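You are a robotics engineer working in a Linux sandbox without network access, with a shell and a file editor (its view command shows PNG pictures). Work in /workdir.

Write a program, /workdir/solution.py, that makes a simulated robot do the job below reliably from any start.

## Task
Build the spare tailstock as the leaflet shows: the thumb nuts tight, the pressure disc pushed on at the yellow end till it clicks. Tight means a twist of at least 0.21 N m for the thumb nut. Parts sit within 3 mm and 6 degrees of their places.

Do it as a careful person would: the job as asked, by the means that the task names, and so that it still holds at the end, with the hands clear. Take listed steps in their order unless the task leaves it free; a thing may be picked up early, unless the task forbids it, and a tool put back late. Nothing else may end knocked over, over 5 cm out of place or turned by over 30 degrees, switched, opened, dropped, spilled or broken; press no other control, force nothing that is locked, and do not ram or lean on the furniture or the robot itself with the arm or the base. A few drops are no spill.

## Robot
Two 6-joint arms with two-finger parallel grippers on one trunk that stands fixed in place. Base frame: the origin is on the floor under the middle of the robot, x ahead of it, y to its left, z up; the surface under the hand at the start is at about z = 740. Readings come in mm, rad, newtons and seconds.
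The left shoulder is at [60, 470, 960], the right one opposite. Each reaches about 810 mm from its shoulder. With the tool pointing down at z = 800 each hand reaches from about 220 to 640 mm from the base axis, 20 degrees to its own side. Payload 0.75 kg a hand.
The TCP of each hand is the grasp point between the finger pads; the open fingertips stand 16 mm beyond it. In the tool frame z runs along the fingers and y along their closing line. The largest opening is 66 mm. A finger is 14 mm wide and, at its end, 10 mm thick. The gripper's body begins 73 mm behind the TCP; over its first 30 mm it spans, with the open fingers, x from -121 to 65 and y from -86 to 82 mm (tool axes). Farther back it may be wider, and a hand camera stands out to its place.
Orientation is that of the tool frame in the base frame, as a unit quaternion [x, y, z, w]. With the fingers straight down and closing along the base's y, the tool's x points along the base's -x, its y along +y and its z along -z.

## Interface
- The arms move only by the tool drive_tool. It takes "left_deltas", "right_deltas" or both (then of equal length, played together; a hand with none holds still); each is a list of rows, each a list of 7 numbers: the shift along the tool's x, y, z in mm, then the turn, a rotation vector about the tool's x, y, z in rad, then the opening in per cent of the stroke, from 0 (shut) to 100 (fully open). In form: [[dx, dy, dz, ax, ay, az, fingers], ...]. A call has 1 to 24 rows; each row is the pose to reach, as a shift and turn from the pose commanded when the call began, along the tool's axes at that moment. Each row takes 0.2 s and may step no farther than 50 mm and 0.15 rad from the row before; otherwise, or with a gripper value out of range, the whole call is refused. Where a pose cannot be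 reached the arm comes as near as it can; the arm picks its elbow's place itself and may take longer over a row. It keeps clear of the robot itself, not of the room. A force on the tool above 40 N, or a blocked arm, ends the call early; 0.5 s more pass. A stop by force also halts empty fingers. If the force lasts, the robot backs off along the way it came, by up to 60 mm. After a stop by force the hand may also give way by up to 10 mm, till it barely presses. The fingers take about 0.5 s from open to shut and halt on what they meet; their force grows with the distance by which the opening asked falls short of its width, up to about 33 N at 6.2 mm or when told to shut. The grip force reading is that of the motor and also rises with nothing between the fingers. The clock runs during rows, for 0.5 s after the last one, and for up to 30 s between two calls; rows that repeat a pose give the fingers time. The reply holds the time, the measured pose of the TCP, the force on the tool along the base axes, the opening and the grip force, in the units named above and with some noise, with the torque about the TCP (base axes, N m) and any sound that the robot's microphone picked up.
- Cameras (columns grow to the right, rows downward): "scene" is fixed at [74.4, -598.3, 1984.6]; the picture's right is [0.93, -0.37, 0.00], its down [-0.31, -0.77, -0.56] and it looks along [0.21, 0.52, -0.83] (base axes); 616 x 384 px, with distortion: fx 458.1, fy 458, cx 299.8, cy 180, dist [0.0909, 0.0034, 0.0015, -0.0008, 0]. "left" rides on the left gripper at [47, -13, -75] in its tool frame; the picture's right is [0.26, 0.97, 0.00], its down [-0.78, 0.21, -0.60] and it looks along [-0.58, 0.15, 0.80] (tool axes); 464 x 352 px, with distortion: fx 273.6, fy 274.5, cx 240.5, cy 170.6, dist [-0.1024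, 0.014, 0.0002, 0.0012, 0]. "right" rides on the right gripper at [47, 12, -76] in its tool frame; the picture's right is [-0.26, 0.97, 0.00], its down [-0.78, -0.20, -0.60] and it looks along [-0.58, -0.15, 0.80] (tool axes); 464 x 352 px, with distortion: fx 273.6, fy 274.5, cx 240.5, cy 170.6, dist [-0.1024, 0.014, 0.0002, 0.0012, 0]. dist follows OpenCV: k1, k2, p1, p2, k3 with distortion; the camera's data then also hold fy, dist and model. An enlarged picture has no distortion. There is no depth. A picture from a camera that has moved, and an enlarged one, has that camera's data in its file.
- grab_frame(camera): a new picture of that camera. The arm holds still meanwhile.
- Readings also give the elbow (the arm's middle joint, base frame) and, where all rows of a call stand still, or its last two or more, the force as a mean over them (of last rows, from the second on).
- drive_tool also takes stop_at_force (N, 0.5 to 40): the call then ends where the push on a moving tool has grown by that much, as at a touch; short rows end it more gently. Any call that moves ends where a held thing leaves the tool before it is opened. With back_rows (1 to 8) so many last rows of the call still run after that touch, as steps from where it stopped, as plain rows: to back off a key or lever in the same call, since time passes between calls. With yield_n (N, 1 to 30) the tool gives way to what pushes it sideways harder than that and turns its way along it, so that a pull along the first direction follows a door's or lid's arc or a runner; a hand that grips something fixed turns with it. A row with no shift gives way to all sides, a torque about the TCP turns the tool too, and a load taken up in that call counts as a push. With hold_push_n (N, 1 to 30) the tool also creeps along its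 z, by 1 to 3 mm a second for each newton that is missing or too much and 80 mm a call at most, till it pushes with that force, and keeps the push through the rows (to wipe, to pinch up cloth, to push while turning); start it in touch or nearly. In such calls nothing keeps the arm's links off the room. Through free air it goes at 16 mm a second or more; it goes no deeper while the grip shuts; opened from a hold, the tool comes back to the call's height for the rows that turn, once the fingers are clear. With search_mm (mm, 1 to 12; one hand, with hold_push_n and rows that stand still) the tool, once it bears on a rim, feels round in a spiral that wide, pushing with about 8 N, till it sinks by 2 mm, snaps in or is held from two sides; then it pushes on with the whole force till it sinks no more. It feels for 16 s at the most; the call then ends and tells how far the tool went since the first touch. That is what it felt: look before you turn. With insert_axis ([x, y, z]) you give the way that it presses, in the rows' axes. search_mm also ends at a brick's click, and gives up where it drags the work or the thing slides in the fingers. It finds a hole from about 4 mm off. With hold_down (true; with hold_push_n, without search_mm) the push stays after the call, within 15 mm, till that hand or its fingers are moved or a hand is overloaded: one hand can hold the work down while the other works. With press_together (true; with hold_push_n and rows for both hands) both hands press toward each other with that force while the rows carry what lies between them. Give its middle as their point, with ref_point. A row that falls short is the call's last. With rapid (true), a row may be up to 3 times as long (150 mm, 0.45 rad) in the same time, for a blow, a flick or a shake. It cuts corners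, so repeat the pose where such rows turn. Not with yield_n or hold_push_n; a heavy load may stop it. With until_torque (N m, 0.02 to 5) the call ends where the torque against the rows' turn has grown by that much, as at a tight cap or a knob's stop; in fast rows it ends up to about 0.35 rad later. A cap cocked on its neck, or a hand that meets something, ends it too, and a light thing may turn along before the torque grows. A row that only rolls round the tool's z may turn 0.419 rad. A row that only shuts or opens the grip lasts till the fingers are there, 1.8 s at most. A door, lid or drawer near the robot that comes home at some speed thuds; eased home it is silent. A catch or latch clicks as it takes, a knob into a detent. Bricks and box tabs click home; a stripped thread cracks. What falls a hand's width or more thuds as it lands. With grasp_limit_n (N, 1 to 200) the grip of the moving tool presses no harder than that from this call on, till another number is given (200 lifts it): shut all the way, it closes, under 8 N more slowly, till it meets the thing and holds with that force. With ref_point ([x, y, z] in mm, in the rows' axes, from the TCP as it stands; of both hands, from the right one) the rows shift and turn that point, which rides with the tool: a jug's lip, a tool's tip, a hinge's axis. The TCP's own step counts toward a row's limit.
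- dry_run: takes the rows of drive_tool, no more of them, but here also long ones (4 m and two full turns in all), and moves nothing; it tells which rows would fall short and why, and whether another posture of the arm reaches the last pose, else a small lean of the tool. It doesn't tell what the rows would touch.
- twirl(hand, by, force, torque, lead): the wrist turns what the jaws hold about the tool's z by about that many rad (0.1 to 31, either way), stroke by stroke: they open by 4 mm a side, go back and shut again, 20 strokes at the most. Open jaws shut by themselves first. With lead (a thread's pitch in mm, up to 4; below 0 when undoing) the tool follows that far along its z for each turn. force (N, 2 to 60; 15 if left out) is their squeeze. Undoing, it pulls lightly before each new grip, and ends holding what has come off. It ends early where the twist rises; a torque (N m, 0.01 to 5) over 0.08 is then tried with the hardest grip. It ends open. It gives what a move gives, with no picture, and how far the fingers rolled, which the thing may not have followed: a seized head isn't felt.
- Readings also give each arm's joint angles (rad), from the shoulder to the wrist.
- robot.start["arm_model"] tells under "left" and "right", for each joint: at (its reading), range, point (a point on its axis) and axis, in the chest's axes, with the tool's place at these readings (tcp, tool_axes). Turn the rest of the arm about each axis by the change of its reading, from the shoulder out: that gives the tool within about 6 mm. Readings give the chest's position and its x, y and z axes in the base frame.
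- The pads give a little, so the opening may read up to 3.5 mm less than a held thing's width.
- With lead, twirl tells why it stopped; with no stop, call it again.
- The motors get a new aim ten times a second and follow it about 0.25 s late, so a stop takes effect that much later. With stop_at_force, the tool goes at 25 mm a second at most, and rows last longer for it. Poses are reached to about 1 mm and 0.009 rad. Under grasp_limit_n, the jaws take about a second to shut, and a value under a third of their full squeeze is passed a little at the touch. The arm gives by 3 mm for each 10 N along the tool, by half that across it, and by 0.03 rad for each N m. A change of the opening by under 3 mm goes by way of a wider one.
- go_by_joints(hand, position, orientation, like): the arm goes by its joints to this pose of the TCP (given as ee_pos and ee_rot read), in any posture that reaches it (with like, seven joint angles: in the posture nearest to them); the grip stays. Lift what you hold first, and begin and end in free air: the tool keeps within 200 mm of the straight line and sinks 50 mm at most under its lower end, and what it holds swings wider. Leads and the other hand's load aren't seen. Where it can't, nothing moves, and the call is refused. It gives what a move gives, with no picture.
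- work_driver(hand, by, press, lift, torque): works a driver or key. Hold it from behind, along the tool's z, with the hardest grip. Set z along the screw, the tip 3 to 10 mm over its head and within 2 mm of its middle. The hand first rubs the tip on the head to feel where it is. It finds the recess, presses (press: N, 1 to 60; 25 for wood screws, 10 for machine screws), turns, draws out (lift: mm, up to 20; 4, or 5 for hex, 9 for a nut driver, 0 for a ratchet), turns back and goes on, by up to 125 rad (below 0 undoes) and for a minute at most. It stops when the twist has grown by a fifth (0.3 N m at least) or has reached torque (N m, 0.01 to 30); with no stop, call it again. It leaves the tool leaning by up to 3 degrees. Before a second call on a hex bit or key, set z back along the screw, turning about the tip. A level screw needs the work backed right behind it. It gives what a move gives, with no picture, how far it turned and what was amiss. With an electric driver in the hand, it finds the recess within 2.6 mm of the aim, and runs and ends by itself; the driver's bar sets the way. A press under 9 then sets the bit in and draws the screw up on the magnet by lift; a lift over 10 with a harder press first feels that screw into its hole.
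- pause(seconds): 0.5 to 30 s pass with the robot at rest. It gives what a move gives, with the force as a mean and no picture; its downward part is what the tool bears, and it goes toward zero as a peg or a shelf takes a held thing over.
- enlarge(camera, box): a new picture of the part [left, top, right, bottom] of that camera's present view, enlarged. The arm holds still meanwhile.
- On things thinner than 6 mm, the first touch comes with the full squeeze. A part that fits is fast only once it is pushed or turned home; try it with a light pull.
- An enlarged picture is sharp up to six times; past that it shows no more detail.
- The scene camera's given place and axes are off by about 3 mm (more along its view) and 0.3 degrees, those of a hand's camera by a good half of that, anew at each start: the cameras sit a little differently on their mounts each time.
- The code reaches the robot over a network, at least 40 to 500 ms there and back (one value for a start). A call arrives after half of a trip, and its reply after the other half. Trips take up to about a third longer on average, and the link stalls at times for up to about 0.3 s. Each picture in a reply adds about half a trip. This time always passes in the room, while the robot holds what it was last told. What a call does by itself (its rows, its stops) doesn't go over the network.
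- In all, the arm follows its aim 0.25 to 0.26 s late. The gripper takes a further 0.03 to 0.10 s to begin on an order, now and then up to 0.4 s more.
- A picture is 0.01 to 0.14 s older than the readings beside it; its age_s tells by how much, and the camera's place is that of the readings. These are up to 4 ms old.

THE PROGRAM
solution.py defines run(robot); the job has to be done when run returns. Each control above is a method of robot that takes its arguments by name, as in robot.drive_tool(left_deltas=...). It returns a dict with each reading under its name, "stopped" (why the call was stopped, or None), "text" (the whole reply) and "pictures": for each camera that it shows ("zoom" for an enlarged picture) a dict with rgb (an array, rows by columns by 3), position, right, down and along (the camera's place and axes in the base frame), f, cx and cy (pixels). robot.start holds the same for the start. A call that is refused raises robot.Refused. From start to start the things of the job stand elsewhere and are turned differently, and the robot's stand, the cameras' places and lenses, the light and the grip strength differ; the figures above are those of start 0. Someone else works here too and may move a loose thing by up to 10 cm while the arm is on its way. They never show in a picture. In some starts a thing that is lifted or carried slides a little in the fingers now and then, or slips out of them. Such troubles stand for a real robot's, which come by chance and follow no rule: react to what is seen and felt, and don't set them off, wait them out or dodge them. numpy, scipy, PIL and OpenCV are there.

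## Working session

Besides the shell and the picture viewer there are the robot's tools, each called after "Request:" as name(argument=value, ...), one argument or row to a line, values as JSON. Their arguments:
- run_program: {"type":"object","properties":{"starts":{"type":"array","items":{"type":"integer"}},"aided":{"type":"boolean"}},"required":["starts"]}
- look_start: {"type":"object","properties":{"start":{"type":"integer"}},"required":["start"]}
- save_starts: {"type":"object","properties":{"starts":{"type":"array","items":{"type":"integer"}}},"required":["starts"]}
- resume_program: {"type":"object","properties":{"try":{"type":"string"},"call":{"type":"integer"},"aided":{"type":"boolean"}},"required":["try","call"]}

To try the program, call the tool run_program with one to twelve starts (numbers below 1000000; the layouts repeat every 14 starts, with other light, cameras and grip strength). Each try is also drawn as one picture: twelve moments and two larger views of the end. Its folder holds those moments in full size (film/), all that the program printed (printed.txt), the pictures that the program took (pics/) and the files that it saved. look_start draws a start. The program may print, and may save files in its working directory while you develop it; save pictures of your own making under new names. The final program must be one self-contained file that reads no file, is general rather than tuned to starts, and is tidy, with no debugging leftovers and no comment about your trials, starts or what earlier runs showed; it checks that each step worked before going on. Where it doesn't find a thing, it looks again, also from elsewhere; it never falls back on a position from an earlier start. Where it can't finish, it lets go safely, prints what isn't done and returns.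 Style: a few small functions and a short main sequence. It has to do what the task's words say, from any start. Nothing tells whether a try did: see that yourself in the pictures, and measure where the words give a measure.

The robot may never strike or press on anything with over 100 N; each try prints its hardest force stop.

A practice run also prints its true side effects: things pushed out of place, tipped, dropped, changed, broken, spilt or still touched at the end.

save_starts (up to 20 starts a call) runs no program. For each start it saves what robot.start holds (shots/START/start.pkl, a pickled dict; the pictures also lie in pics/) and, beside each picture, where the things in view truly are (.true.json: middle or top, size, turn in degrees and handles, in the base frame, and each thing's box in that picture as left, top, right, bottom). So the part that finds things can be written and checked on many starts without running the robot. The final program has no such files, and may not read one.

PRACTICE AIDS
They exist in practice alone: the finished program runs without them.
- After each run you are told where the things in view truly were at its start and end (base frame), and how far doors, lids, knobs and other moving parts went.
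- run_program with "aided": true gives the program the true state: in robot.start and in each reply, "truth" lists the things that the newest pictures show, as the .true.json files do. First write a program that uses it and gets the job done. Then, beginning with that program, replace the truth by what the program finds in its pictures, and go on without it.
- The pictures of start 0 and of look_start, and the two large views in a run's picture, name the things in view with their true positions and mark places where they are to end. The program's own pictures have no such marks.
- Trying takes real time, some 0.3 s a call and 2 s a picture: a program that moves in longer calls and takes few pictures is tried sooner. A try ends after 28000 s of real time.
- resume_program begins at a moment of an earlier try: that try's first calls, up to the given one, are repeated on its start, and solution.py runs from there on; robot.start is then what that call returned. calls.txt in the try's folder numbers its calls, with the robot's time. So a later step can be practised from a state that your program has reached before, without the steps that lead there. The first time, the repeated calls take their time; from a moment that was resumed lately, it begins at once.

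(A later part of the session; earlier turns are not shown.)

```bash
cd /workdir; cat dev_tail.py; head -30 src/a_geom.py; cat t42.py; cat t49.py; cat edit.py; cat st.sh; nproc
```

```text
# ================================================================== DEVELOPMENT ONLY
import pickle as _pickle, io as _io, zlib as _zlib, base64 as _b64, time as _time, os as _os, traceback as _tb
np.set_printoptions(precision=2, suppress=True, linewidth=200)
DEV = SimpleNamespace(calls=0, clock=0, bench=None, pic=0, truth=None, t0=_time.time(), view=None)
_print = print


def print(*a):
    line = f'[{DEV.calls} {DEV.clock:.0f}s] ' + ' '.join(str(x) for x in a)
    with open('log.txt', 'a') as f:
        f.write(line + '\n')
    if 'Not done' in line or 'real time' in line:
        _print(line)


class Spy:
    def __init__(self, robot):
        self.robot, self.start, self.Refused = robot, robot.start, robot.Refused

    def __getattr__(self, name):
        def call(**kw):
            try:
                r = getattr(self.robot, name)(**kw)
            except self.Refused as e:
                print('REFUSED', name, str(e)[:300])
                raise
            DEV.calls += 1
            DEV.clock = r.get('clock', DEV.clock)
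            if r.get('truth'):
                DEV.truth = r['truth']
            if r.get('stopped'):
                print('STOPPED', name, r['stopped'])
            extra = [l for l in r.get('text', '').split('\n') if l and not l.startswith(('stops so far', 'stopped', 'left_', 'right_', 'clock', 'chest', 'left joints allow', 'right joints allow'))]
            if extra and name != 'enlarge':
                print('TEXT', name, extra)
            if 'left_joint angles' in r:
                DEV.last = {k: v for k, v in r.items() if k not in ('pictures', 'truth')}
            return r
        return call


def _ids():
    d = {id(k): ('kind', i) for i, k in enumerate(KINDS)}
    return d


def dump_state(bench):
    ids = _ids()

    class P(_pickle.Pickler):
        def persistent_id(self, o):
            if o is bench.robot:
                return ('robot', 0)
            if id(o) in ids:
                return ids[id(o)]
            if isinstance(o, (Bench, Body, Arm, Belief)):
                pass
            if isinstance(o, type) and o.__name__ in ('Bench', 'Body', 'Arm', 'Belief', 'Camera'):
                return ('class', o.__name__)
            if isinstance(o, View):
                return ('none', 0)
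            if isinstance(o, np.ndarray) and o.ndim == 3 and o.dtype == np.uint8:
                return ('none', 0)
    f = _io.BytesIO()
    P(f).dump((bench, [s.thing for s in SEATS], DEV.calls))
    return _zlib.compress(f.getvalue(), 1)


def load_state(data, robot):
    class U(_pickle.Unpickler):
        def persistent_load(self, p):
            return {'robot': lambda: robot, 'kind': lambda: KINDS[p[1]], 'class': lambda: globals()[p[1]], 'none': lambda: None}[p[0]]()
    bench, things, DEV.calls = U(_io.BytesIO(_zlib.decompress(data))).load()
    for s, t in zip(SEATS, things):
        s.thing = t
    return bench


def save(name, data):
    with open(name, 'wb') as f:
        f.write(data)


def overlay(view, solids, scale=1.5):
    im = cv2.resize(np.uint8(view.rgb.clip(0, 255)), None, fx=scale, fy=scale, interpolation=cv2.INTER_CUBIC)
    for i, (s, T) in enumerate(solids):
        if s in (UPPER_ARM, FOREARM):
            continue
        try:
            e = view.edges(s, T, solids[:i] + solids[i + 1:], T[:3, 3], step=4)
        except Exception:
            continue
        for p in e.pixel:
            u, v = ((p + .5) * scale).astype(int)
            im[v:v + 2, u:u + 2] = (255, 0, 0)
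    return im


def flush_overlay():
    if DEV.view is not None:
        view, n = DEV.view
        DEV.view = None
        cv2.imwrite(f'o{n:04d}.jpg', overlay(view, DEV.bench.solids())[..., ::-1])


_bench_fit, _picture, _send, _fill, _take, _survey, _inspect = Bench.fit, Camera.picture, Arm.play, fill, grasp, survey, inspect


def _fit(self, view, body, **options):
    before = body.pose
    seen = inv(view.frame) @ before
    r = _bench_fit(self, view, body, **options)
    now = inv(view.frame) @ body.pose
    name = body.side if isinstance(body, Arm) else body.kind.name
    print(f'    fit {name}{"*" if body is not None and any(a.held is body for a in self.arms) else ""} {r.share:.2f}/{r.seen:.0f} moved',
          view.frame[:3, :3] @ (now - seen)[:3, 3], round(np.degrees(norm(twist(now @ inv(seen))[3:])), 1))
    DEV.view = (view, DEV.calls)
    return r


def _pic(self, points=None):
    flush_overlay()
    p = _picture(self, points)
    if self.name != 'scene':
        save(f's{DEV.calls:04d}.state', dump_state(DEV.bench))
        save(f'p{DEV.calls:04d}.pkl', _pickle.dumps((self.name, {k: v for k, v in p.items()}, DEV.truth)))
    return p


def _snd(self, commands, **options):
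    flush_overlay()
    q0 = self.pose
    try:
        if self.held and DEV.fuse is not None:
            if DEV.fuse < len(commands):
                k, DEV.fuse = DEV.fuse, None
                cut = max(k - 18, 0)
                if cut:
                    _send(self, commands[:cut], **options)
                rows = (list(commands[cut:k + 3]) + [commands[min(k + 2, len(commands) - 1)]] * 2)
                deltas = [[*twist(inv(self.command) @ T).tolist(), self.opening if i < k - cut else min(100, (self.width + 14) / .661)] for i, T in enumerate(rows)]
                print('INJECT', self.held.kind.name, 'near', apply(commands[k] @ inv(self.pose), self.held.centre).round())
                self.read(self.robot.drive_tool(**{f'{self.side}_deltas': deltas}))
                self.lose_command()
                raise Slipped
            DEV.fuse -= len(commands)
        return _send(self, commands, **options)
    except Slipped:
        print('SLIPPED', self.held.kind.name, 'from', q0[:3, 3].round(), 'at', self.centre.round(), 'w', self.width, 'rows', len(commands))
        self.robot.pause(seconds=2)
        r = self.robot.grab_frame(camera=self.side)
        cv2.imwrite(f'slip{DEV.calls}.png', r['pictures'][self.side]['rgb'][..., ::-1])
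        print('  truth', [(t['name'], t['centre'], t.get('yaw'), t.get('tilt')) for t in self.robot.grab_frame(camera='scene').get('truth') or [] if self.held.kind.name.replace('shell', 'half') in t['name'] and 'centre' in t])
        raise


_regain = Arm.regain_command


def _reg(self):
    flush_overlay()
    _regain(self)


Arm.regain_command = _reg


def fill(bench, seat):
    if seat.thing:
        return
    save(f'c{DEV.calls:04d}.state', dump_state(bench))
    DEV.seat = seat
    print('=====', SEATS.index(seat), seat.name, 'real', round(_time.time() - DEV.t0), 'errors', *[np.degrees(a.error).round(1) for a in bench.arms])
    if SEATS.index(seat) >= STOP_AT:
        raise Trouble('dev stop')
    return _fill(bench, seat)


def grasp(bench, move):
    T = move.thing.pose @ move.pick
    print('take', move.thing.kind.name, move.arm.side, 'at', move.thing.centre.round(), 'tool z', T[:3, 2], 'cost %.1f' % move.cost, 'legs', move.legs, 'w', move.grip.width, 'relay', None if move.relay is None else move.relay[:3, 3].round())
    r = _take(bench, move)
    print('  taken', r, 'width', move.arm.width, 'of', move.grip.width)
    DEV.fuse = int(DICE.integers(*ROWS)) if r and DICE.random() < INJECT.get(move.thing.kind.name, 0) and DEV.drops.count(DEV.seat) < MOST_DROPS else None
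    if DEV.fuse:
        DEV.drops.append(DEV.seat)
    return r


def survey(bench):
    _survey(bench)
    print('survey', ' '.join('%s%s%s' % (t.kind.name[:3], t.centre[:2].round().astype(int), {1: '', -1: 'F', 0: 'S'}[round(t.pose[2, 2])]) for t in bench.known() if not t.parent),
          'missing', [t.kind.name for t in bench.things if t.local is None])


def inspect(bench, arm, thing):
    was = thing.centre
    found = _inspect(bench, arm, thing)
    print('inspect', thing.kind.name, arm.side, was.round(), '->', [(t.centre.round(1), round(float(t.pose[2, 2]), 1)) for t in found])
    return found


def tell(w, bench, move, seat):
    arm = move.arm
    print('  ' + w, seat_error(bench, seat, move.thing) * [1, 1, 1, 57, 57, 57], 'tool', (inv(bench.plate.pose) @ arm.pose)[:3, 3] - seat.pose[:3, 3], 'q6 %.2f' % arm.q[5], 'w', arm.width, 'F', arm.reply[arm.side + '_wrist_force'], arm.reply[arm.side + '_moment'])


_mount, _sweep, _heave = mount, Arm.sweep, heave


def mount(bench, move, seat):
    r = _mount(bench, move, seat)
    tell(f'mounted {r}', bench, move, seat)
    return r


def _told(f):
    def g(bench, move, seat):
        r = f(bench, move, seat)
        tell(f'SEATED {f.__name__} {r}', bench, move, seat)
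        return r
    return g


leave, tighten, press = _told(leave), _told(tighten), _told(press)


def heave(bench, arm):
    path = _heave(bench, arm)
    print('  heave', round(burden(arm.q, arm.mass)), '->', round(burden(path[-1], arm.mass)), len(path))
    return path


def _swp(self, T, way, radius):
    print('  sweep', radius, 'short', ((self.pose - T)[:3, 3]).round(1))
    _sweep(self, T, way, radius)


Arm.sweep = _swp
_roll = Arm.roll


def _rol(self, angle, step, **options):
    q = self.q[5]
    r = _roll(self, angle, step, **options)
    if angle > 0:
        nut = min(DEV.bench.known(NUT), key=lambda t: norm(t.centre - self.centre))
        p = inv(DEV.bench.plate.pose)
        print('    roll %.2f->%.2f' % (q, self.q[5]), step, r, 'nut z %.1f' % ((p @ nut.pose)[2, 3] - 72), 'tool', apply(p @ self.pose, 8 * Z) - apply(p @ nut.pose, 23.5 * Z), 'w', self.width, 'tq %.2f' % self.torque) if angle > 0.3 else DEV.steps.append('%.2f:%.2f(%.1f,%.1f)' % (self.q[5], self.torque, self.width, norm((apply(self.pose, 8 * Z) - apply(nut.pose, 23.5 * Z))[:2])))
    else:
        print('    back tq %.2f' % self.torque)
    return r


Arm.roll = _rol
_wind, _search = wind, search
DEV.steps, DEV.seat = [], None


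def wind(arm):
    DEV.steps = []
    r = _wind(arm)
    if r and PROBE and DEV.seat is NUTS[3]:
        DEV.steps.append('PROBE')
        nut = min(DEV.bench.known(NUT), key=lambda t: norm(t.centre - arm.centre))
        for _ in range(8):
            if arm.q[5] > 2.75 or not arm.roll(0.1, 0.11) or arm.torque > 0.75 or norm((apply(arm.pose, 8 * Z) - apply(nut.pose, 23.5 * Z))[:2]) > 3.5:
                break
    if DEV.steps:
        print('    wind', r, ' '.join(DEV.steps))
    return r


def search(bench, kinds, near, heading=0.0):
    before = bench.missing(*kinds)
    _search(bench, kinds, near, heading)
    if before:
        print('search', near.round(), [(t.kind.name, None if t.local is None else (t.centre.round(), round(float(t.pose[2, 2]), 1))) for t in before])


PROBE, MOST_DROPS, ROWS = False, 2, (7, 32)
INJECT, DICE, DEV.fuse, DEV.drops = {}, np.random.default_rng(), None, []
_confirmed, _trial = confirmed, trial


def confirmed(bench, fixtures, view, thing, rivals):
    r = _confirmed(bench, fixtures, view, thing, rivals)
    if thing.kind in bench.upset:
        print('  confirm', r, thing.kind.name, 'odd' * rivals[0].odd, rivals[0].middle.round(), '%.2f' % rivals[0].merit, len(rivals), *([thing.odd, thing.centre.round(), thing.pose[2, :3]] if r else []))
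    return r


def trial(bench, view, thing, placed, odd):
    Bench.fit = _bench_fit
    try:
        return _trial(bench, view, thing, placed, odd)
    finally:
        Bench.fit = _fit


_nudge, _find_again = nudge, find_again


def nudge(bench, thing):
    print('NUDGE', thing.kind.name, thing.centre.round(), thing.pose[2, :3])
    _nudge(bench, thing)


def find_again(bench, things, near):
    print('again', [t.kind.name for t in things], near.round())
    _find_again(bench, things, near)


_follow = Arm.follow


def _fol(self, path, learn=True, **options):
    q0, p0, learnt, cmd0 = self.q.copy(), self.pose, self.learnt.copy(), self.command
    r = _follow(self, path, learn, **options)
    goal = link_frames(self.shoulder, path[-1] + self.error)[-1]
    print('      move', self.side[0], len(path), 'by', (goal - p0)[:3, 3].round(1), 'miss', (self.pose - goal)[:3, 3].round(1), 'dq', np.int32(1e3 * (path[-1] - q0)),
          'mq', (1e3 * (self.q - path[-1])).round().astype(int), 'shift', self.learnt[:3].round(1), 'F', self.reply[f'{self.side}_wrist_force'], 'R', int(solve(self.shoulder, goal)[1]))
    with open('moves.pkl', 'ab') as f:
        _pickle.dump(dict(call=DEV.calls, side=self.side, q0=q0, path=np.array(path), q=self.q.copy(), learnt=learnt, learn=learn, cmd0=cmd0, cmd=self.command, adrift=self.adrift,
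                          held=self.held.kind.name if self.held else None, force=self.reply[f'{self.side}_wrist_force']), f)
    return r


Arm.follow = _fol
Bench.fit, Camera.picture, Arm.play = _fit, _pic, _snd
_run, _prepare, _Bench = run, prepare, Bench.__init__


def _init(self, robot):
    DEV.bench = self
    if RESUME:
        old = load_state(_b64.b64decode(RESUME), robot)
        self.__dict__.update(old.__dict__)
        for arm in self.arms:
            arm.bench = self
    else:
        _Bench(self, robot)


def prepare(bench):
    if not RESUME:
        _prepare(bench)


def run(robot):
    Bench.__init__ = _init
    if RESUME:
        load_state(_b64.b64decode(RESUME), None)
    try:
        EXPERIMENT(Spy(robot)) if EXPERIMENT else _run(Spy(robot))
    except Exception:
        _print(_tb.format_exc())
    flush_overlay()
    try:
        r = robot.grab_frame(camera='scene')
        cv2.imwrite('end_scene.png', r['pictures']['scene']['rgb'][..., ::-1])
        if r.get('truth'):
            save('truth_end.pkl', _pickle.dumps(r['truth']))
        if DEV.bench.plate.local is None:
            return
        p = DEV.bench.camera.picture(apply(DEV.bench.plate.pose, box((-100, 100), (-130, 110), (0, 100))))
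        cv2.imwrite('end.png', p['rgb'][..., ::-1])
    except Exception:
        _print(_tb.format_exc())
    save(f'c{DEV.calls:04d}_end.state', dump_state(DEV.bench))
    print('real time', round(_time.time() - DEV.t0))


EXPERIMENT = None
from functools import cached_property, lru_cache
from itertools import product
from types import SimpleNamespace

import cv2
import numpy as np
from scipy.sparse.csgraph import dijkstra
from scipy.spatial import ConvexHull, KDTree
from scipy.spatial.distance import cdist
from scipy.spatial.transform import Rotation

# ------------------------------------------------------------------ poses and solids

X, Y, Z = np.eye(3)
HALF, FULL = np.pi, 2 * np.pi
RANDOM = np.random.default_rng(0)


def pose(shift=(0, 0, 0), turn=(0, 0, 0)):
    """A 4 x 4 pose from a shift (mm) and a rotation vector (rad)."""
    T = np.eye(4)
    T[:3, 3] = shift
    if any(turn):
        T[:3, :3] = cv2.Rodrigues(np.array(turn, float))[0]
    return T


def turned(axis, angle):
    return pose(turn=np.multiply(axis, angle))

import sys
from devlib import *
import solution as S
S.print=lambda *a:None
def state(run,n):
    fs=sorted(glob.glob(f'runs/{run}/s0*.state'),key=lambda f:abs(int(f[-10:-6])-n)); return load(fs[0])
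R=sys.argv[1]
for a in sys.argv[2:]:
    run,n=a.split(':'); b=state(R+'_start'+run,int(n)); S.DEV.bench=b
    seat=next(s for s in S.SEATS if not s.thing)
    print(run,n,seat.name,[(t.centre.round(),t.pose[2,:3].round(2),S.over_plate(b,t)) for t in b.lying(seat.kind)])
    t0=time.time(); m=S.best_move(b,seat)
    T=m.thing.pose@m.pick
    print('   move %.1fs cost %.1f'%(time.time()-t0,m.cost),m.legs,m.arm.side,m.thing.centre.round(),'grip',apply(m.grip.pose,m.grip.pad).round(),m.grip.width,'z',T[:3,2],None if m.relay is None else (m.relay[:3,3].round(),m.relay[2,:3]))
    t0=time.time(); p=S.best_push(b,m.thing)
    print('   push %.1fs'%(time.time()-t0),p and (round(p[0],1),p[1].side,p[2][:3,3].round(),(p[3]-p[2])[:3,3].round(),p[2][:3,2]))
import sys,re
from devlib import *
import solution as S
S.print=lambda *a:None
for run in sys.argv[2:]:
    for l in open(f'logs/{run}.txt'):
        m=re.search(r'^\[(\d+) .*===== (\d+) ',l)
        if m and m.group(2) in sys.argv[1].split(','):
            b=load(f'runs/{run}/c{int(m.group(1)):04d}.state'); S.DEV.bench=b; seat=S.SEATS[int(m.group(2))]
            res=[]
            for failed in (0,1):
                seat.failed=[mv.arm]*failed if failed else []
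                mv=S.best_move(b,seat); T=b.plate.pose@seat.pose@mv.end@mv.pick
                res.append('%s legs %d cost %.1f hold %s'%(mv.arm.side,mv.legs,mv.cost,apply(mv.grip.pose,mv.grip.pad).round(1))+(' lean %.0f R %.0f'%(np.degrees(np.arccos(-T[2,2])),S.solve(mv.arm.shoulder,T)[1]) if mv.legs==1 else ''))
            print(run,m.group(2),' | '.join(res))
def sub(p,*pairs):
    p='/workdir/'+p
    s=open(p).read()
    for a,b in zip(pairs[::2],pairs[1::2]):
        assert s.count(a)==1,(p,a,s.count(a))
        s=s.replace(a,b)
    open(p,'w').write(s)
#!/bin/bash
for d in runs/$1_*; do f=$d/log.txt; echo "${d##*start}: $(grep -c SLIPPED $f) slips, $(grep -c 'taken False' $f) nograsp, $(grep -c 'mounted False' $f) nomount, $(grep -c 'SEATED.*False' $f) unseated, $(grep -c 'STOPPED.*limit' $f) force, $(grep -c '\] search' $f) searches, $(grep -c 'thud' $f) thuds, $(grep -c NUDGE $f) nudges"; done
2
```

```bash
cd /workdir; wc logs/037_start410.txt logs/037_start403.txt logs/037_start408.txt; grep -n "move\|MOVE\|Slip\|slip\|thud\|fill\|seat" logs/037_start403.txt | tail -60 | cut -c1-220
```

```text
  1875  42176 212773 logs/037_start410.txt
  1226  29480 141052 logs/037_start403.txt
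  1029  23256 112838 logs/037_start408.txt
  4130  94912 466663 total
1156:[885 2537s]       move r 2 by [ 1.5  1.8 -8.8] miss [-0.4 -0.1 -2.4] dq [ -1  21  -4   6 -20  -7] mq [ 0  5  0  1 -2  0] shift [ 1.6 -0.5 -3.1] F [-2.2, -1.9, -0.7] R 485
1157:[886 2539s]       move r 2 by [  1.    1.2 -11.5] miss [ 0.6 -0.8 -4.3] dq [  0  25  -3   0 -24  -1] mq [ 0  9 -1 -5 -5  6] shift [ 1.6 -0.5 -3.1] F [3.2, 3.2, -1.5] R 485
1159:[888 2542s]       move r 4 by [-0.  0. 30.] miss [ 1.1 -0.4 -2. ] dq [  0 -57  -7  -3  65   4] mq [-2  4  1  0 -6 -5] shift [ 1.5 -0.5 -2.5] F [3.9, 4.3, -2.2] R 487
1160:[889 2546s]       move r 12 by [-20.4  10.7  -6.3] miss [1.9 1.2 0.5] dq [  323    84    71 -1012   133   907] mq [-3  3 -8  1  0  4] shift [ 1.5 -0.7 -2. ] F [3.0, 6.7, -3.1] R 474
1161:[890 2546s]     fit cap* 0.72/316 moved [-0.51 -0.7   0.07] 0.3
1162:[891 2548s]       move r 3 by [ -1.5  -0.5 -12.9] miss [-1.7 -1.9 -3. ] dq [  3  26   2 -20 -13  26] mq [ 2  3  6 -1  0  7] shift [ 3.   0.3 -0. ] F [-0.1, 0.6, -3.4] R 475
1163:[892 2550s]       move r 3 by [ 1.7  1.9 -7. ] miss [1.4 1.7 3.4] dq [ -1  19 -10 -10 -10  12] mq [  0  -1 -12   7  10  -9] shift [ 3.   0.3 -0. ] F [0.0, 0.9, -1.4] R 475
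1164:[894 2554s]       move r 4 by [-28.2  12.   32.9] miss [ 2.2 -0.1 -0.6] dq [ 64 -73  10  58  76 -29] mq [-5  4 -8  6  1 -6] shift [ 2.3 -0.1 -0. ] F [3.8, 8.5, -1.0] R 475
1165:[896 2563s]       move r 34 by [-172.6 -672.8  113.3] miss [-0.6  1.8 -0.5] dq [-2291  -811   624   922    38  -646] mq [ 0 -5  8  2 -3 -3] shift [ 2.5 -0.9  0.4] F [-0.3, -0.4, -2.2] R 339
1166:[898 2571s]       move l 30 by [ 104.4 -718.  -107.8] miss [1.  5.3 1. ] dq [-1957   793  -611  1008  -603   123] mq [  6 -13  22   9  -7  -9] shift [ 1.8 -3.  -6.6] F [-1.8, 4.9, -1.0] R 476
1167:[899 2571s]     fit cap 0.68/194 moved [-0.07  0.17  0.14] 0.1
1168:[899 2571s]     fit plate 0.74/33 moved [0.03 0.15 0.17] 0.0
1169:[899 2571s]     fit nut board 0.72/36 moved [ 0.49  0.05 -0.12] 0.1
1170:[899 2571s]     fit nut 0.79/41 moved [ 0.04 -0.03  0.21] 0.0
1172:[901 2584s]       move l 29 by [-102.7  712.   101.6] miss [ 2.7  0.9 -0. ] dq [ 1944  -766   595 -1018   593  -117] mq [-4  8 -9  0  1 -3] shift [-0.  -4.1 -6.5] F [6.6, 4.3, 1.3] R 339
1173:[903 2592s]       move r 28 by [203.  622.2 -87.3] miss [ 2.6 -2.   1.2] dq [1894  613 -556   53 -225 -273] mq [ -6   0  -5  -3   7 -10] shift [ 0.8  0.1 -0.4] F [3.8, 1.0, -1.1] R 463
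1174:[904 2592s]     fit cap 0.70/153 moved [-0.    0.09  0.08] 0.0
1175:[904 2592s]     fit plate 0.82/92 moved [0.17 0.14 0.03] 0.0
1176:[904 2592s]     fit nut board 0.64/36 moved [ 0.07 -0.03 -0.02] 0.0
1177:[904 2592s]     fit nut 0.78/40 moved [ 0.01 -0.01  0.01] 0.1
1180:[905 2598s]       move r 3 by [ 11.7  25.9 -35. ] miss [-1.5  1.5  1.8] dq [  19  137 -117    0  -23   21] mq [ 5 -1 -5 -2  9  4] shift [ 1.4 -0.6 -1.1] F [-8.6, -7.7, -0.9] R 485
1181:[906 2598s]     fit cap 0.55/314 moved [0.36 0.73 0.67] 0.1
1182:[906 2598s]     fit cap 0.55/313 moved [0.37 0.76 0.63] 0.0
1183:[906 2598s]     fit cap 0.55/313 moved [0.3  0.68 0.74] 0.1
1184:[907 2601s]       move r 3 by [  2.2  -0.  -11. ] miss [ 0.5 -2.1 -1.4] dq [ -3  22   0   3 -27  -3] mq [-3  3 -2 -1  6  4] shift [ 0.8 -0.6 -1.2] F [5.8, 5.3, -1.1] R 486
1185:[908 2603s]       move r 4 by [-0.6  2.1  1.4] miss [-0.  -0.7 -0.9] dq [ 3 -3  1  1 -6 -3] mq [-1  1  1  2 -1  2] shift [ 0.9 -0.6 -1.1] F [-5.2, -4.6, -0.5] R 486
1186:[909 2604s]       move r 3 by [  0.6   1.7 -13. ] miss [-0.9 -0.4 -2.1] dq [  1  29  -4   0 -26  -3] mq [ 3  3  3 -9 -4  5] shift [ 0.9 -0.6 -1.1] F [-4.3, -4.7, -0.6] R 487
1188:[911 2608s]       move r 4 by [ 0.   0.1 30.1] miss [-0.2  0.2 -1.3] dq [  0 -57  -8  -3  65   4] mq [ 1  2  0 -2 -3  2] shift [ 0.9 -0.6 -0.9] F [-7.2, -6.8, -3.5] R 488
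1189:[912 2612s]       move r 12 by [-21.1  10.3  -7.6] miss [-1.6  2.3  1.4] dq [  323    83    78 -1013   127   906] mq [ 3 -3 -4  9  0 -2] shift [ 1.1 -0.9 -1.2] F [1.9, 2.9, -2.4] R 473
1190:[913 2612s]     fit cap* 0.71/311 moved [-0.2  -0.39  0.02] 0.1
1191:[914 2614s]       move r 3 by [  1.7  -2.2 -13.7] miss [-1.8 -1.7 -2.7] dq [ -3  31  -1 -21 -12  23] mq [ 1  4  2  8  3 -4] shift [ 2.7 -0.6 -0.1] F [-3.3, -8.1, -2.2] R 474
1192:[915 2616s]       move r 3 by [ 1.8  1.7 -7.3] miss [2.5 1.7 3.2] dq [ -1  19  -5 -19 -13  23] mq [-3 -2 -8  1  2 -9] shift [ 2.7 -0.6 -0.1] F [-0.5, -2.4, -0.8] R 475
1193:[917 2620s]       move r 4 by [-28.2  11.7  33.1] miss [-0.5  1.1 -1.4] dq [ 64 -74  10  59  76 -30] mq [ 1  5 -7  6  2 -5] shift [ 2.8 -1.3  0.1] F [0.3, 1.7, -1.7] R 475
1194:[919 2629s]       move r 34 by [-169.7 -676.   112.3] miss [ 3.6 -1.3  2.1] dq [-2298  -807   619   925    47  -653] mq [  9   2 -10   0   3   7] shift [ 0.1 -0.5 -1.3] F [3.3, -5.6, 1.6] R 339
1195:[921 2637s]       move l 29 by [ 100.6 -717.9 -102.3] miss [-0.1 -0.2  2.1] dq [-1944   773  -610  1008  -588   132] mq [ 0 -5  5  8 -4 -5] shift [-0.2 -4.4 -6.3] F [-0.9, 4.6, -0.1] R 476
1196:[922 2637s]     fit cap 0.69/196 moved [-0.01  0.19 -0.26] 0.0
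1197:[922 2637s]     fit plate 0.79/21 moved [-0.69 -0.42 -0.21] 0.1
1198:[922 2637s]     fit nut board 0.76/36 moved [ 0.28  0.04 -0.03] 0.1
1199:[922 2637s]     fit nut 0.76/46 moved [-0.04 -0.13  0.04] 0.0
1201:[924 2650s]       move l 29 by [-103.3  716.6   99.5] miss [ 0.4 -1.9 -1.8] dq [ 1946  -774   614 -1016   591  -124] mq [-6  1  6  0 -5 -3] shift [-0.5 -4.2 -5.6] F [3.1, 3.1, -0.3] R 339
1202:[926 2657s]       move r 28 by [198.2 627.4 -90. ] miss [-0.9 -1.2 -0.8] dq [1889  609 -544   56 -228 -290] mq [ 1  0  3 -4  2  2] shift [ 0.1 -0.1 -1.4] F [-3.6, -4.4, -0.8] R 464
1203:[927 2657s]     fit cap 0.70/150 moved [-0.08 -0.05 -0.08] 0.0
1204:[927 2657s]     fit plate 0.82/97 moved [ 0.49 -0.04 -0.08] 0.0
1205:[927 2657s]     fit nut board 0.55/36 moved [-0.35 -0.06  0.2 ] 0.1
1206:[927 2657s]     fit nut 0.79/37 moved [-0.05  0.3  -0.08] 0.1
1209:[928 2664s]       move r 3 by [ 14.4  25.1 -33.4] miss [ 0.9 -1.1 -3.7] dq [  12  137 -124    3  -17    8] mq [-2 10 -6 -3  3 -2] shift [-1.2  0.1  0.9] F [3.0, 3.7, -0.6] R 486
1210:[929 2664s]     fit cap 0.68/314 moved [0.43 0.09 0.58] 0.0
1211:[929 2664s]     fit cap 0.69/307 moved [0.43 0.1  0.6 ] 0.1
1212:[929 2664s]     fit cap 0.69/308 moved [ 0.34 -0.03  0.75] 0.1
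1213:[930 2667s]       move r 2 by [-0.   1.9 -5.5] miss [-1.4  1.   1. ] dq [  2  10   3   3 -21   0] mq [ 5 -3  3 -6 -1  4] shift [-0.6 -0.2  0.5] F [-1.9, -1.5, -1.9] R 487
1214:[931 2668s]       move r 3 by [  2.    0.1 -14.9] miss [-1.3  1.   0.8] dq [ -4  33  -6   7 -25  -5] mq [ 4 -2  0 -4  2  8] shift [-0.6 -0.2  0.5] F [5.2, 5.1, -1.8] R 488
1216:[933 2672s]       move r 4 by [ 0.   0.  30.1] miss [-1.8 -0.5  3.4] dq [  0 -56  -9  -2  65   4] mq [  3 -11   8  -4   2   3] shift [ 0.6  0.9 -2.3] F [-0.7, 0.1, -0.9] R 489
1217:[934 2676s]       move r 12 by [-20.4  10.  -13.1] miss [ 1.1  0.8 -1.7] dq [ 320   96   75 -999  119  900] mq [ -2   8 -11   8   2  -3] shift [ 0.9 -0.2 -1.6] F [1.0, 1.9, -2.4] R 474
1218:[935 2676s]     fit cap* 0.69/308 moved [-0.3  -0.1   0.26] 0.1
1219:[935 2676s]     fit cap* 0.70/312 moved [-0.34 -0.11  0.27] 0.1
1220:[935 2676s]     fit cap* 0.69/314 moved [-0.38 -0.09  0.29] 0.2
1221:[936 2678s]       move r 2 by [ -0.9  -0.8 -10.7] miss [ 1.2  0.3 -2. ] dq [  2  20   7 -22 -15  28] mq [-2  6 -5  0 -2  5] shift [ 0.5 -0.2 -0.7] F [1.3, 2.2, -2.7] R 475
1222:[937 2680s]       move r 3 by [-1.2 -0.3 -8. ] miss [0.4 0.3 2.6] dq [  2  16   1 -11  -8  14] mq [ 1 -5  1 -3  3 -1] shift [ 0.5 -0.2 -0.7] F [1.7, 2.7, -1.7] R 475
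1223:[939 2684s]       move r 4 by [-28.1  11.8  33.1] miss [-2.1  0.8 -0.1] dq [ 64 -73   8  59  76 -30] mq [ 5  2 -4  5  7 -6] shift [ 1.2 -0.7 -1. ] F [-0.8, -3.2, -2.6] R 474
1225:[941 2692s]       move r 34 by [-163.6 -674.8  111.7] miss [-0.5 -1.   0.4] dq [-2309  -801   610   917    35  -649] mq [-1 -2  0 -3 -4  0] shift [ 1.5 -0.7 -0.9] F [1.2, -4.9, 0.2] R 339
```

```bash
cd /workdir; grep -n "=====\|take\|inspect" logs/037_start403.txt | sed -n '/===== 8/,$p' | head -30 | cut -c1-200; echo; sed -n '/===== 11/,/===== 12/p' logs/037_start408.txt | grep -v "fit " | cut -c1-200 | tail -32; echo; grep -h -B3 "SEATED tighten" logs/03[5-7]*.txt | grep "roll\|wind" | head -0
```

```text
762:[589 1644s] ===== 8 a cap real 2283 errors [ 0.2 -0.4  0.3 -0.1  2.   0.2] [ 0.4 -0.4  0.1  0.5  0.8 -1.4]
768:[592 1659s] inspect cap right [382. -72. 754.] -> [(array([382. , -71.7, 754. ]), -0.0)]
769:[592 1659s] take cap right at [382. -72. 754.] tool z [ 0.  0. -1.] cost 10.1 legs 2 w 13.7 relay [411. -96. 749.]
776:[597 1676s]   taken True width 13.8 of 13.7
789:[609 1706s] inspect cap left [403. -88. 763.] -> [(array([418. , -98.1, 758.7]), 1.0)]
796:[614 1726s] inspect cap right [418. -98. 759.] -> [(array([418.1, -98.2, 758.7]), 1.0)]
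797:[614 1726s] take cap right at [418. -98. 759.] tool z [ 0.09  0.15 -0.98] cost 8.8 legs 2 w 28 relay [411. -96. 749.]
804:[619 1739s]   taken True width 27.6 of 28
817:[631 1770s] inspect cap left [401. -88. 763.] -> [(array([413.2, -95.6, 758.7]), 1.0)]
824:[636 1790s] inspect cap right [413. -96. 759.] -> [(array([413.3, -95.9, 758.7]), 1.0)]
825:[636 1790s] take cap right at [413. -96. 759.] tool z [ 0.09  0.15 -0.98] cost 6.7 legs 2 w 28 relay [411. -86. 749.]
832:[641 1803s]   taken True width 27.9 of 28
847:[653 1834s] inspect cap left [401. -79. 763.] -> [(array([412. , -86.3, 758.7]), 1.0)]
854:[658 1855s] inspect cap right [412. -86. 759.] -> [(array([411.9, -86.1, 758.7]), 1.0)]
855:[658 1855s] take cap right at [412. -86. 759.] tool z [ 0.09  0.15 -0.98] cost 6.2 legs 2 w 28 relay [411. -86. 749.]
863:[664 1870s]   taken True width 27.8 of 28
878:[676 1901s] inspect cap left [402. -79. 763.] -> [(array([412.8, -86.1, 758.7]), 1.0)]
885:[681 1922s] inspect cap right [413. -86. 759.] -> [(array([412.8, -86.2, 758.7]), 1.0)]
886:[681 1922s] take cap right at [413. -86. 759.] tool z [ 0.09  0.15 -0.98] cost 6.2 legs 2 w 28 relay [411. -86. 749.]
893:[686 1935s]   taken True width 27.6 of 28
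908:[698 1966s] inspect cap left [401. -78. 763.] -> [(array([411. , -84.1, 758.7]), 1.0)]
915:[703 1987s] inspect cap right [411. -84. 759.] -> [(array([411. , -84. , 758.7]), 1.0)]
916:[703 1987s] take cap right at [411. -84. 759.] tool z [ 0.09  0.15 -0.98] cost 6.2 legs 2 w 28 relay [411. -86. 749.]
923:[708 2000s]   taken True width 27.6 of 28
938:[720 2032s] inspect cap left [402. -78. 763.] -> [(array([384. , -68.6, 754. ]), -0.0)]
945:[725 2057s] inspect cap right [384. -69. 754.] -> [(array([383.9, -68.8, 754. ]), -0.0)]
946:[725 2057s] take cap right at [384. -69. 754.] tool z [ 0.  0. -1.] cost 9.8 legs 2 w 13.7 relay [411. -86. 749.]
953:[730 2074s]   taken True width 14.1 of 13.7
966:[742 2105s] inspect cap left [399. -80. 763.] -> [(array([415.5, -90.2, 758.7]), 1.0)]
973:[747 2125s] inspect cap right [416. -90. 759.] -> [(array([415.1, -90.3, 758.7]), 1.0)]

[670 1711s]   taken True width 27.0 of 27.2
[671 1713s]       move r 4 by [-0.1 -0.1 29.9] miss [1.4 1.7 6. ] dq [  0 -79  -8  -5  88   7] mq [  0  -8 -14  -1  26  -1] shift [-3.7 -1.6 -7.4] F [-1.6, -2.8, -2.8] R 358
[673 1721s]       move r 29 by [211.3 172.1  80.9] miss [-0.   1.9  2.2] dq [  -18   508 -1227  -169   379 -2806] mq [  3   3 -13  -1   8   3] shift [-3.9 -2.4 -7.7] F [8.6, 8.4, 0.9] R 575
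[675 1725s]       move r 4 by [  0.3  -1.5 -21.8] miss [-2.1  0.  -0.5] dq [ -7  28  16  16 -26  -8] mq [ 3 -5 11 -1 -3  4] shift [-3.1 -2.5 -7.6] F [-9.8, -11.9, -4.3] R 575
[677 1728s]       move r 3 by [  2.1  -0.  -10.2] miss [0.5 1.  1.5] dq [ -5  25 -14   8  -1  -7] mq [  1   3 -10   0   6  -1] shift [-3.3 -2.6 -7.7] F [-9.0, -10.5, -2.3] R 575
[678 1730s]       move r 4 by [-0.4 -1.  -1.6] miss [ 0.8 -0.3 -0.2] dq [ 0 -2 10  0 -6  1] mq [-1  5 -8  1  6 -3] shift [-3.5 -2.7 -7.8] F [-12.3, -12.6, -4.2] R 575
[679 1731s]       move r 3 by [-0.8  0.3 -9.7] miss [1.2 0.4 3.8] dq [  1   4  25  -1 -31   4] mq [-1 -4 -4  1  2 -2] shift [-3.5 -2.7 -7.8] F [6.5, 8.2, 2.5] R 574
[680 1733s]       move r 2 by [-1.2 -0.4 -4.7] miss [1.4 0.  3.9] dq [ 1  5  5 -1 -3  2] mq [ -1   0 -13  -1  11   7] shift [-3.5 -2.7 -7.8] F [-9.6, -10.6, 0.1] R 573
[681 1733s]   mounted True [ 0.75  0.44  6.72  0.62 -2.34 -0.43] tool [ 0.85  0.31 40.57] q6 -2.49 w 26.4 F [-9.6, -10.6, 0.1] [-0.3, 0.09, -0.13]
[682 1737s]     roll -2.49->2.58 0.4 True nut z 6.7 tool [-0.06  2.26  0.34] w 27.6 tq 0.02
[684 1742s]     back tq -0.01
[686 1745s]       move r 1 by [-1.5 -0.2  6.8] miss [ 0.5 -1.5 -0.6] dq [  1 -12   1   0  11  -3] mq [-2 -1  4 -1 -1  0] shift [-3.5 -2.5 -7.8] F [3.9, 4.1, 0.2] R 573
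[687 1746s]       move r 2 by [-0.5  1.5 -6.4] miss [0.6 0.9 2.1] dq [  1   7   7   0 -16   1] mq [  1   6 -19  -3  15   4] shift [-3.6 -2.9 -8.1] F [-13.1, -13.5, -2.8] R 572
[689 1751s]     roll -2.40->2.59 0.4 True nut z 6.2 tool [-0.31  0.32 -0.51] w 27.3 tq 0.01
[691 1756s]     back tq 0.03
[693 1759s]       move r 1 by [-0.3 -0.6  7.6] miss [ 0.4  0.  -3.2] dq [  0  -8  -9   1  20 -10] mq [ 0  4  3 -3 -7  2] shift [-3.8 -3.2 -6.4] F [9.4, 10.3, -0.1] R 573
[694 1760s]       move r 1 by [-0.4 -0.  -3.8] miss [0.2 0.9 1.8] dq [  0   2   8   2 -10   0] mq [  0   4 -14   1  11   2] shift [-4.  -3.5 -7.3] F [-11.3, -13.0, -2.3] R 572
[696 1766s]     roll -2.40->2.59 0.4 True nut z 5.6 tool [-0.53  0.3   1.27] w 27.3 tq 0.06
[698 1770s]     back tq 0.02
[700 1773s]       move r 1 by [-1.  -0.2  4.4] miss [-0.1 -0.4 -0.5] dq [ 0 -5 -3  1 12 -7] mq [-1  1  0  1  2  0] shift [-4.  -3.4 -7.2] F [2.2, 3.2, 0.2] R 573
[701 1774s]       move r 2 by [ 0.1  0.4 -6.5] miss [0.5 0.3 4. ] dq [  0   5  11  -1 -19   1] mq [-1 -4 -6  2  7 -4] shift [ -4.7  -3.1 -10.6] F [-13.2, -12.7, -2.1] R 572
[703 1779s]     roll -2.40->2.59 0.4 True nut z 4.3 tool [-0.73  0.72  3.97] w 26.9 tq -0.03
[705 1784s]     back tq -0.04
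[707 1787s]       move r 1 by [-1.3  0.2  3.6] miss [1.2 0.1 0.5] dq [ 3 -1 -9 -4 16  0] mq [-1  0 -1 -1 -4 -4] shift [ -5.3  -2.9 -10.7] F [-12.1, -12.5, -1.7] R 573
[708 1788s]       move r 2 by [-1.2 -0.1 -7.5] miss [-0.4 -0.6 -8.9] dq [  1   7  11   0 -13   5] mq [ 0 16 -1  0 -4 -1] shift [-5.3 -2.7 -2.7] F [15.0, 16.8, -2.1] R 572
[710 1792s] STOPPED drive_tool stopped in row 4 (right hand): the torque grew by the amount asked; the commanded pose is now the measured one
[710 1792s]     roll -2.40->-1.49 0.4 False nut z 3.3 tool [  0.95   0.75 -10.18] w 27.2 tq -0.02
[712 1794s]     back tq 0.39
[712 1794s]     wind True -1.33:0.48(27.2,1.5)
[714 1797s]       move r 4 by [-6.2 -2.8 44.5] miss [-4.8 -0.8 13.1] dq [  4 -70 -15   1  86  -3] mq [  2 -53  57   7 -29  -2] shift [ -0.    0.1 -13.4] F [3.2, 4.4, 0.5] R 573
[714 1797s]   SEATED tighten True [ 0.86  0.16  3.27  0.31 -2.66 -0.58] tool [-9.2  -4.38 84.76] q6 -1.31 w 35.0 F [3.2, 4.4, 0.5] [-0.27, 0.12, 0.0]
[714 1797s] ===== 12 a thumb nut real 2812 errors [-1.1 -0.2  0.6  2.1 -0.7  0.6] [-0.8 -0.2  0.2  1.5  1.8 -4. ]
```

```bash
cd /workdir; grep -n "=====\|take\|inspect\|search\|SLIP\|again\|confirm True\|NUDGE\|thud" logs/037_start410.txt | sed -n '/===== 9/,$p' | cut -c1-170 | head -90
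```

```text
415:[282 642s] ===== 9 a thumb nut real 1178 errors [ 0.2 -0.2  0.1 -1.6 -1.1  1.5] [-1.1 -0.8  1.1  2.3  0.  -2. ]
419:[284 653s] inspect nut left [293.  27. 754.] -> [(array([291.8,  24.7, 753.5]), 1.0)]
420:[284 653s] take nut left at [292.  25. 753.] tool z [-0. -0. -1.] cost 2.1 legs 1 w 27.2 relay None
427:[289 668s]   taken True width 26.7 of 27.2
498:[410 842s] ===== 10 a thumb nut real 1471 errors [ 0.2 -0.1  0.2 -1.6 -1.1  1.3] [-1.1 -0.9  1.2  2.3 -0.  -2. ]
502:[412 849s] inspect nut left [430. -24. 754.] -> [(array([430.4, -23.4, 753.5]), 1.0)]
503:[412 849s] take nut left at [430. -23. 754.] tool z [ 0.06 -0.16 -0.98] cost 4.8 legs 1 w 27.2 relay None
511:[418 863s]   taken True width 26.3 of 27.2
578:[531 1027s] ===== 11 a thumb nut real 1716 errors [ 0.1 -0.1  0.2 -1.6 -1.1  1.3] [-1.1 -0.9  1.3  2.3 -0.  -2.1]
582:[533 1039s] inspect nut left [352. -90. 763.] -> [(array([352.5, -90.3, 762.5]), 1.0)]
583:[533 1039s] take nut left at [353. -90. 763.] tool z [ 0.1  -0.33 -0.94] cost 5.1 legs 2 w 27.2 relay [310.  70. 740.]
591:[539 1058s]   taken True width 27.0 of 27.2
602:[549 1078s] inspect nut left [311.  70. 754.] -> [(array([309.1,  70. , 753.5]), 1.0)]
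603:[549 1078s] take nut left at [309.  70. 753.] tool z [-0. -0. -1.] cost 2.1 legs 1 w 27.2 relay None
610:[554 1090s]   taken True width 27.0 of 27.2
613:[556 1094s] TEXT drive_tool ['heard: thud']
614:[556 1094s] SLIPPED nut from [309.  71. 802.] at [335.  74. 846.] w 0.0 rows 35
615:[558 1096s] TEXT grab_frame ['taken']
616:[559 1096s] TEXT grab_frame ['taken']
618:[559 1096s] again ['nut'] [335.  74. 846.]
633:[571 1138s]   confirm True nut  [237. -80. 754.] 0.82 22 True [237. -81. 754.] [-0.01  1.    0.02]
634:[571 1138s] search [335.  74. 740.] [('nut', (array([237., -81., 754.]), 0.0))]
637:[574 1164s]   confirm True nut  [ 326. -228.  753.] 1.09 25 False [ 326. -228.  754.] [0. 0. 1.]
639:[574 1164s] inspect nut right [ 319. -227.  754.] -> [(array([ 326.4, -227.8,  753.5]), 1.0)]
640:[574 1164s] take nut right at [ 326. -228.  754.] tool z [-0.08 -0.15 -0.98] cost 4.8 legs 2 w 27.2 relay [310.  70. 740.]
647:[579 1193s]   taken True width 27.1 of 27.2
659:[595 1239s]   confirm True nut odd [309.  68. 752.] 1.13 25 False [308.  72. 753.] [-0.  0.  1.]
662:[595 1239s] inspect nut left [310.  72. 754.] -> [(array([307.3,  73.1, 753.5]), 1.0)]
663:[595 1239s] take nut left at [307.  73. 753.] tool z [-0.  0. -1.] cost 2.1 legs 1 w 27.2 relay None
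671:[601 1262s]   taken True width 27.0 of 27.2
739:[724 1439s] ===== 12 a thumb nut real 2384 errors [ 0.1 -0.2  0.2 -1.6 -1.1  1.2] [-1.1 -0.9  1.2  2.2 -0.  -2. ]
743:[728 1460s] inspect nut right [237. -81. 754.] -> []
785:[779 1696s] search [237. -81. 754.] [('nut', None)]
824:[828 1922s] search [237. -81. 754.] [('nut', None)]
855:[857 2057s]   confirm True nut odd [402. 135. 841.] 0.81 1 True [407. 132. 841.] [-0.77 -0.51  0.38]
856:[857 2057s] search [237. -81. 754.] [('nut', (array([407., 132., 841.]), 0.4))]
861:[860 2088s] inspect nut left [407. 132. 841.] -> []
870:[866 2104s]   confirm True nut  [530. 228. 754.] 0.85 3 True [526. 230. 751.] [-0.53  0.69  0.49]
871:[866 2104s] search [407. 132. 841.] [('nut', (array([526., 230., 751.]), 0.5))]
875:[869 2144s] inspect nut left [526. 230. 751.] -> []
885:[875 2175s]   confirm True nut  [592. 117. 753.] 0.87 5 True [602. 125. 756.] [ 0.26 -0.95 -0.15]
886:[875 2175s] search [526. 230. 751.] [('nut', (array([602., 125., 756.]), -0.2))]
891:[877 2201s] inspect nut left [602. 125. 756.] -> []
939:[936 2441s] search [602. 125. 756.] [('nut', None)]
990:[997 2698s] search [602. 125. 756.] [('nut', None)]
1040:[1057 2954s] search [602. 125. 756.] [('nut', None)]
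1067:[1076 3052s]   confirm True nut  [264.  65. 754.] 0.81 8 True [269.  56. 758.] [ 0.18  0.93 -0.34]
1068:[1076 3052s] search [602. 125. 756.] [('nut', (array([269.,  56., 758.]), -0.3))]
1071:[1078 3078s] inspect nut left [269.  56. 758.] -> []
1092:[1095 3157s]   confirm True nut  [594. 127. 754.] 0.84 14 True [602. 126. 759.] [-0.35  0.93 -0.13]
1093:[1095 3157s] search [269.  56. 758.] [('nut', (array([602., 126., 759.]), -0.1))]
1098:[1097 3186s] inspect nut left [602. 126. 759.] -> []
1118:[1111 3253s]   confirm True nut  [525. 267. 752.] 0.90 6 True [523. 268. 755.] [ 0.96 -0.07  0.27]
1119:[1111 3253s] search [602. 126. 759.] [('nut', (array([523., 268., 755.]), 0.3))]
1123:[1114 3280s] inspect nut left [523. 268. 755.] -> []
1139:[1124 3330s]   confirm True nut  [238. 388. 752.] 0.80 20 True [238. 391. 753.] [0.66 0.75 0.09]
1140:[1124 3330s] search [523. 268. 755.] [('nut', (array([238., 391., 753.]), 0.1))]
1142:[1126 3351s] inspect nut left [238. 391. 753.] -> []
1180:[1167 3529s] search [238. 391. 753.] [('nut', None)]
1184:[1170 3547s]   confirm True nut  [239. 522. 753.] 0.92 23 False [235. 524. 752.] [-0.   -0.95  0.32]
1185:[1170 3547s] search [238. 391. 753.] [('nut', (array([235., 524., 752.]), 0.3))]
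1187:[1172 3568s] inspect nut left [235. 524. 752.] -> []
1226:[1215 3756s] search [235. 524. 752.] [('nut', None)]
1261:[1254 3930s] search [235. 524. 752.] [('nut', None)]
1305:[1302 4128s] search [235. 524. 752.] [('nut', None)]
1316:[1313 4177s]   confirm True nut  [238. 465. 752.] 0.87 24 True [238. 458. 751.] [ 0.99  0.06 -0.09]
1317:[1313 4177s] search [235. 524. 752.] [('nut', (array([238., 458., 751.]), -0.1))]
1319:[1315 4196s] inspect nut left [238. 458. 751.] -> []
1358:[1358 4377s] search [238. 458. 751.] [('nut', None)]
1383:[1378 4460s]   confirm True nut odd [592. 134. 762.] 0.80 12 True [598. 138. 765.] [0.87 0.13 0.48]
1384:[1378 4460s] search [238. 458. 751.] [('nut', (array([598., 138., 765.]), 0.5))]
1389:[1380 4492s] inspect nut left [598. 138. 765.] -> []
1437:[1438 4734s] search [598. 138. 765.] [('nut', None)]
1486:[1497 4971s] search [598. 138. 765.] [('nut', None)]
1538:[1559 5231s] search [598. 138. 765.] [('nut', None)]
1579:[1597 5412s]   confirm True nut  [265. -88. 754.] 0.84 11 True [277. -85. 757.] [0.48 0.82 0.32]
1580:[1597 5412s] search [598. 138. 765.] [('nut', (array([277., -85., 757.]), 0.3))]
1583:[1600 5429s]   confirm True nut  [269. -21. 752.] 0.94 3 True [270. -23. 752.] [ 0.28  0.94 -0.21]
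1585:[1600 5429s] inspect nut right [277. -85. 757.] -> [(array([269.7, -23. , 751.8]), -0.2)]
1588:[1602 5445s] inspect nut right [270. -23. 752.] -> []
1637:[1662 5675s] search [270. -23. 752.] [('nut', None)]
1688:[1725 5927s] search [270. -23. 752.] [('nut', None)]
1702:[1736 5982s]   confirm True nut  [242. 224. 754.] 0.84 25 True [242. 225. 757.] [-0.62 -0.76 -0.18]
1703:[1736 5982s] search [270. -23. 752.] [('nut', (array([242., 225., 757.]), -0.2))]
1706:[1738 6004s] inspect nut left [242. 225. 757.] -> []
1710:[1742 6020s]   confirm True nut  [236. 375. 752.] 0.93 30 False [235. 369. 752.] [-0.   -0.95  0.32]
1711:[1742 6020s] search [242. 225. 757.] [('nut', (array([235., 369., 752.]), 0.3))]
1713:[1744 6036s] inspect nut left [235. 369. 752.] -> []
1745:[1768 6154s]   confirm True nut  [265. -99. 754.] 0.84 4 True [275. -93. 759.] [ 0.79 -0.52  0.31]
1746:[1768 6154s] search [235. 369. 752.] [('nut', (array([275., -93., 759.]), 0.3))]
```

```bash
cd /workdir; grep -h "SEATED tighten True" logs/03[3-7]*.txt | sed 's/.*True \[ *//; s/\].*//' | awk '{print $3}' | sort -n | awk '{a[NR]=$1} END{print NR, a[1], a[int(NR*.05)], a[int(NR*.5)], a[int(NR*.9)], a[int(NR*.97)], a[NR-4], a[NR-3], a[NR-2],a[NR-1], a[NR]}'; grep -h " roll .*nut z" logs/03[3-7]*.txt | sed 's/.*tool \[ *//; s/\].*//' | awk '{print $3}' | sort -n | awk '{a[NR]=$1} END{print NR, a[1], a[2],a[3],a[4],a[int(NR*.01)], a[int(NR*.05)], a[int(NR*.5)], a[int(NR*.95)], a[int(NR*.99)], a[NR-2],a[NR-1], a[NR]}'; grep -h " roll .*False" logs/03[3-7]*.txt | cut -c1-140 | head -20; ls runs/037_start410 | grep -v "^[ospc][0-9]" ; cat runs/037_start410/printed.txt | tail -5
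```

```text
130 -0.39 -0.15 0.86 1.36 1.72 1.72 1.81 1.81 2.87 3.27
811 -10.18 -8.67 -7.22 -5.93 -4.79 -2.78 -0.08 2.66 4.59 5.74 6.58 6.68
[512 1150s]     roll -2.40->0.90 0.4 False nut z 2.9 tool [-1.2  -0.35 -8.67] w 27.5 tq -0.04
[710 1792s]     roll -2.40->-1.49 0.4 False nut z 3.3 tool [  0.95   0.75 -10.18] w 27.2 tq -0.02
calls.txt
end.png
end_scene.png
film
film.png
log.txt
moves.pkl
pics
printed.txt
slip140.png
slip558.png
solution.py
[1891 6696s] Stopped: found no part for it that can be picked up. Not done: a thumb nut, the pressure disc
[1893 6711s] real time 10391
```

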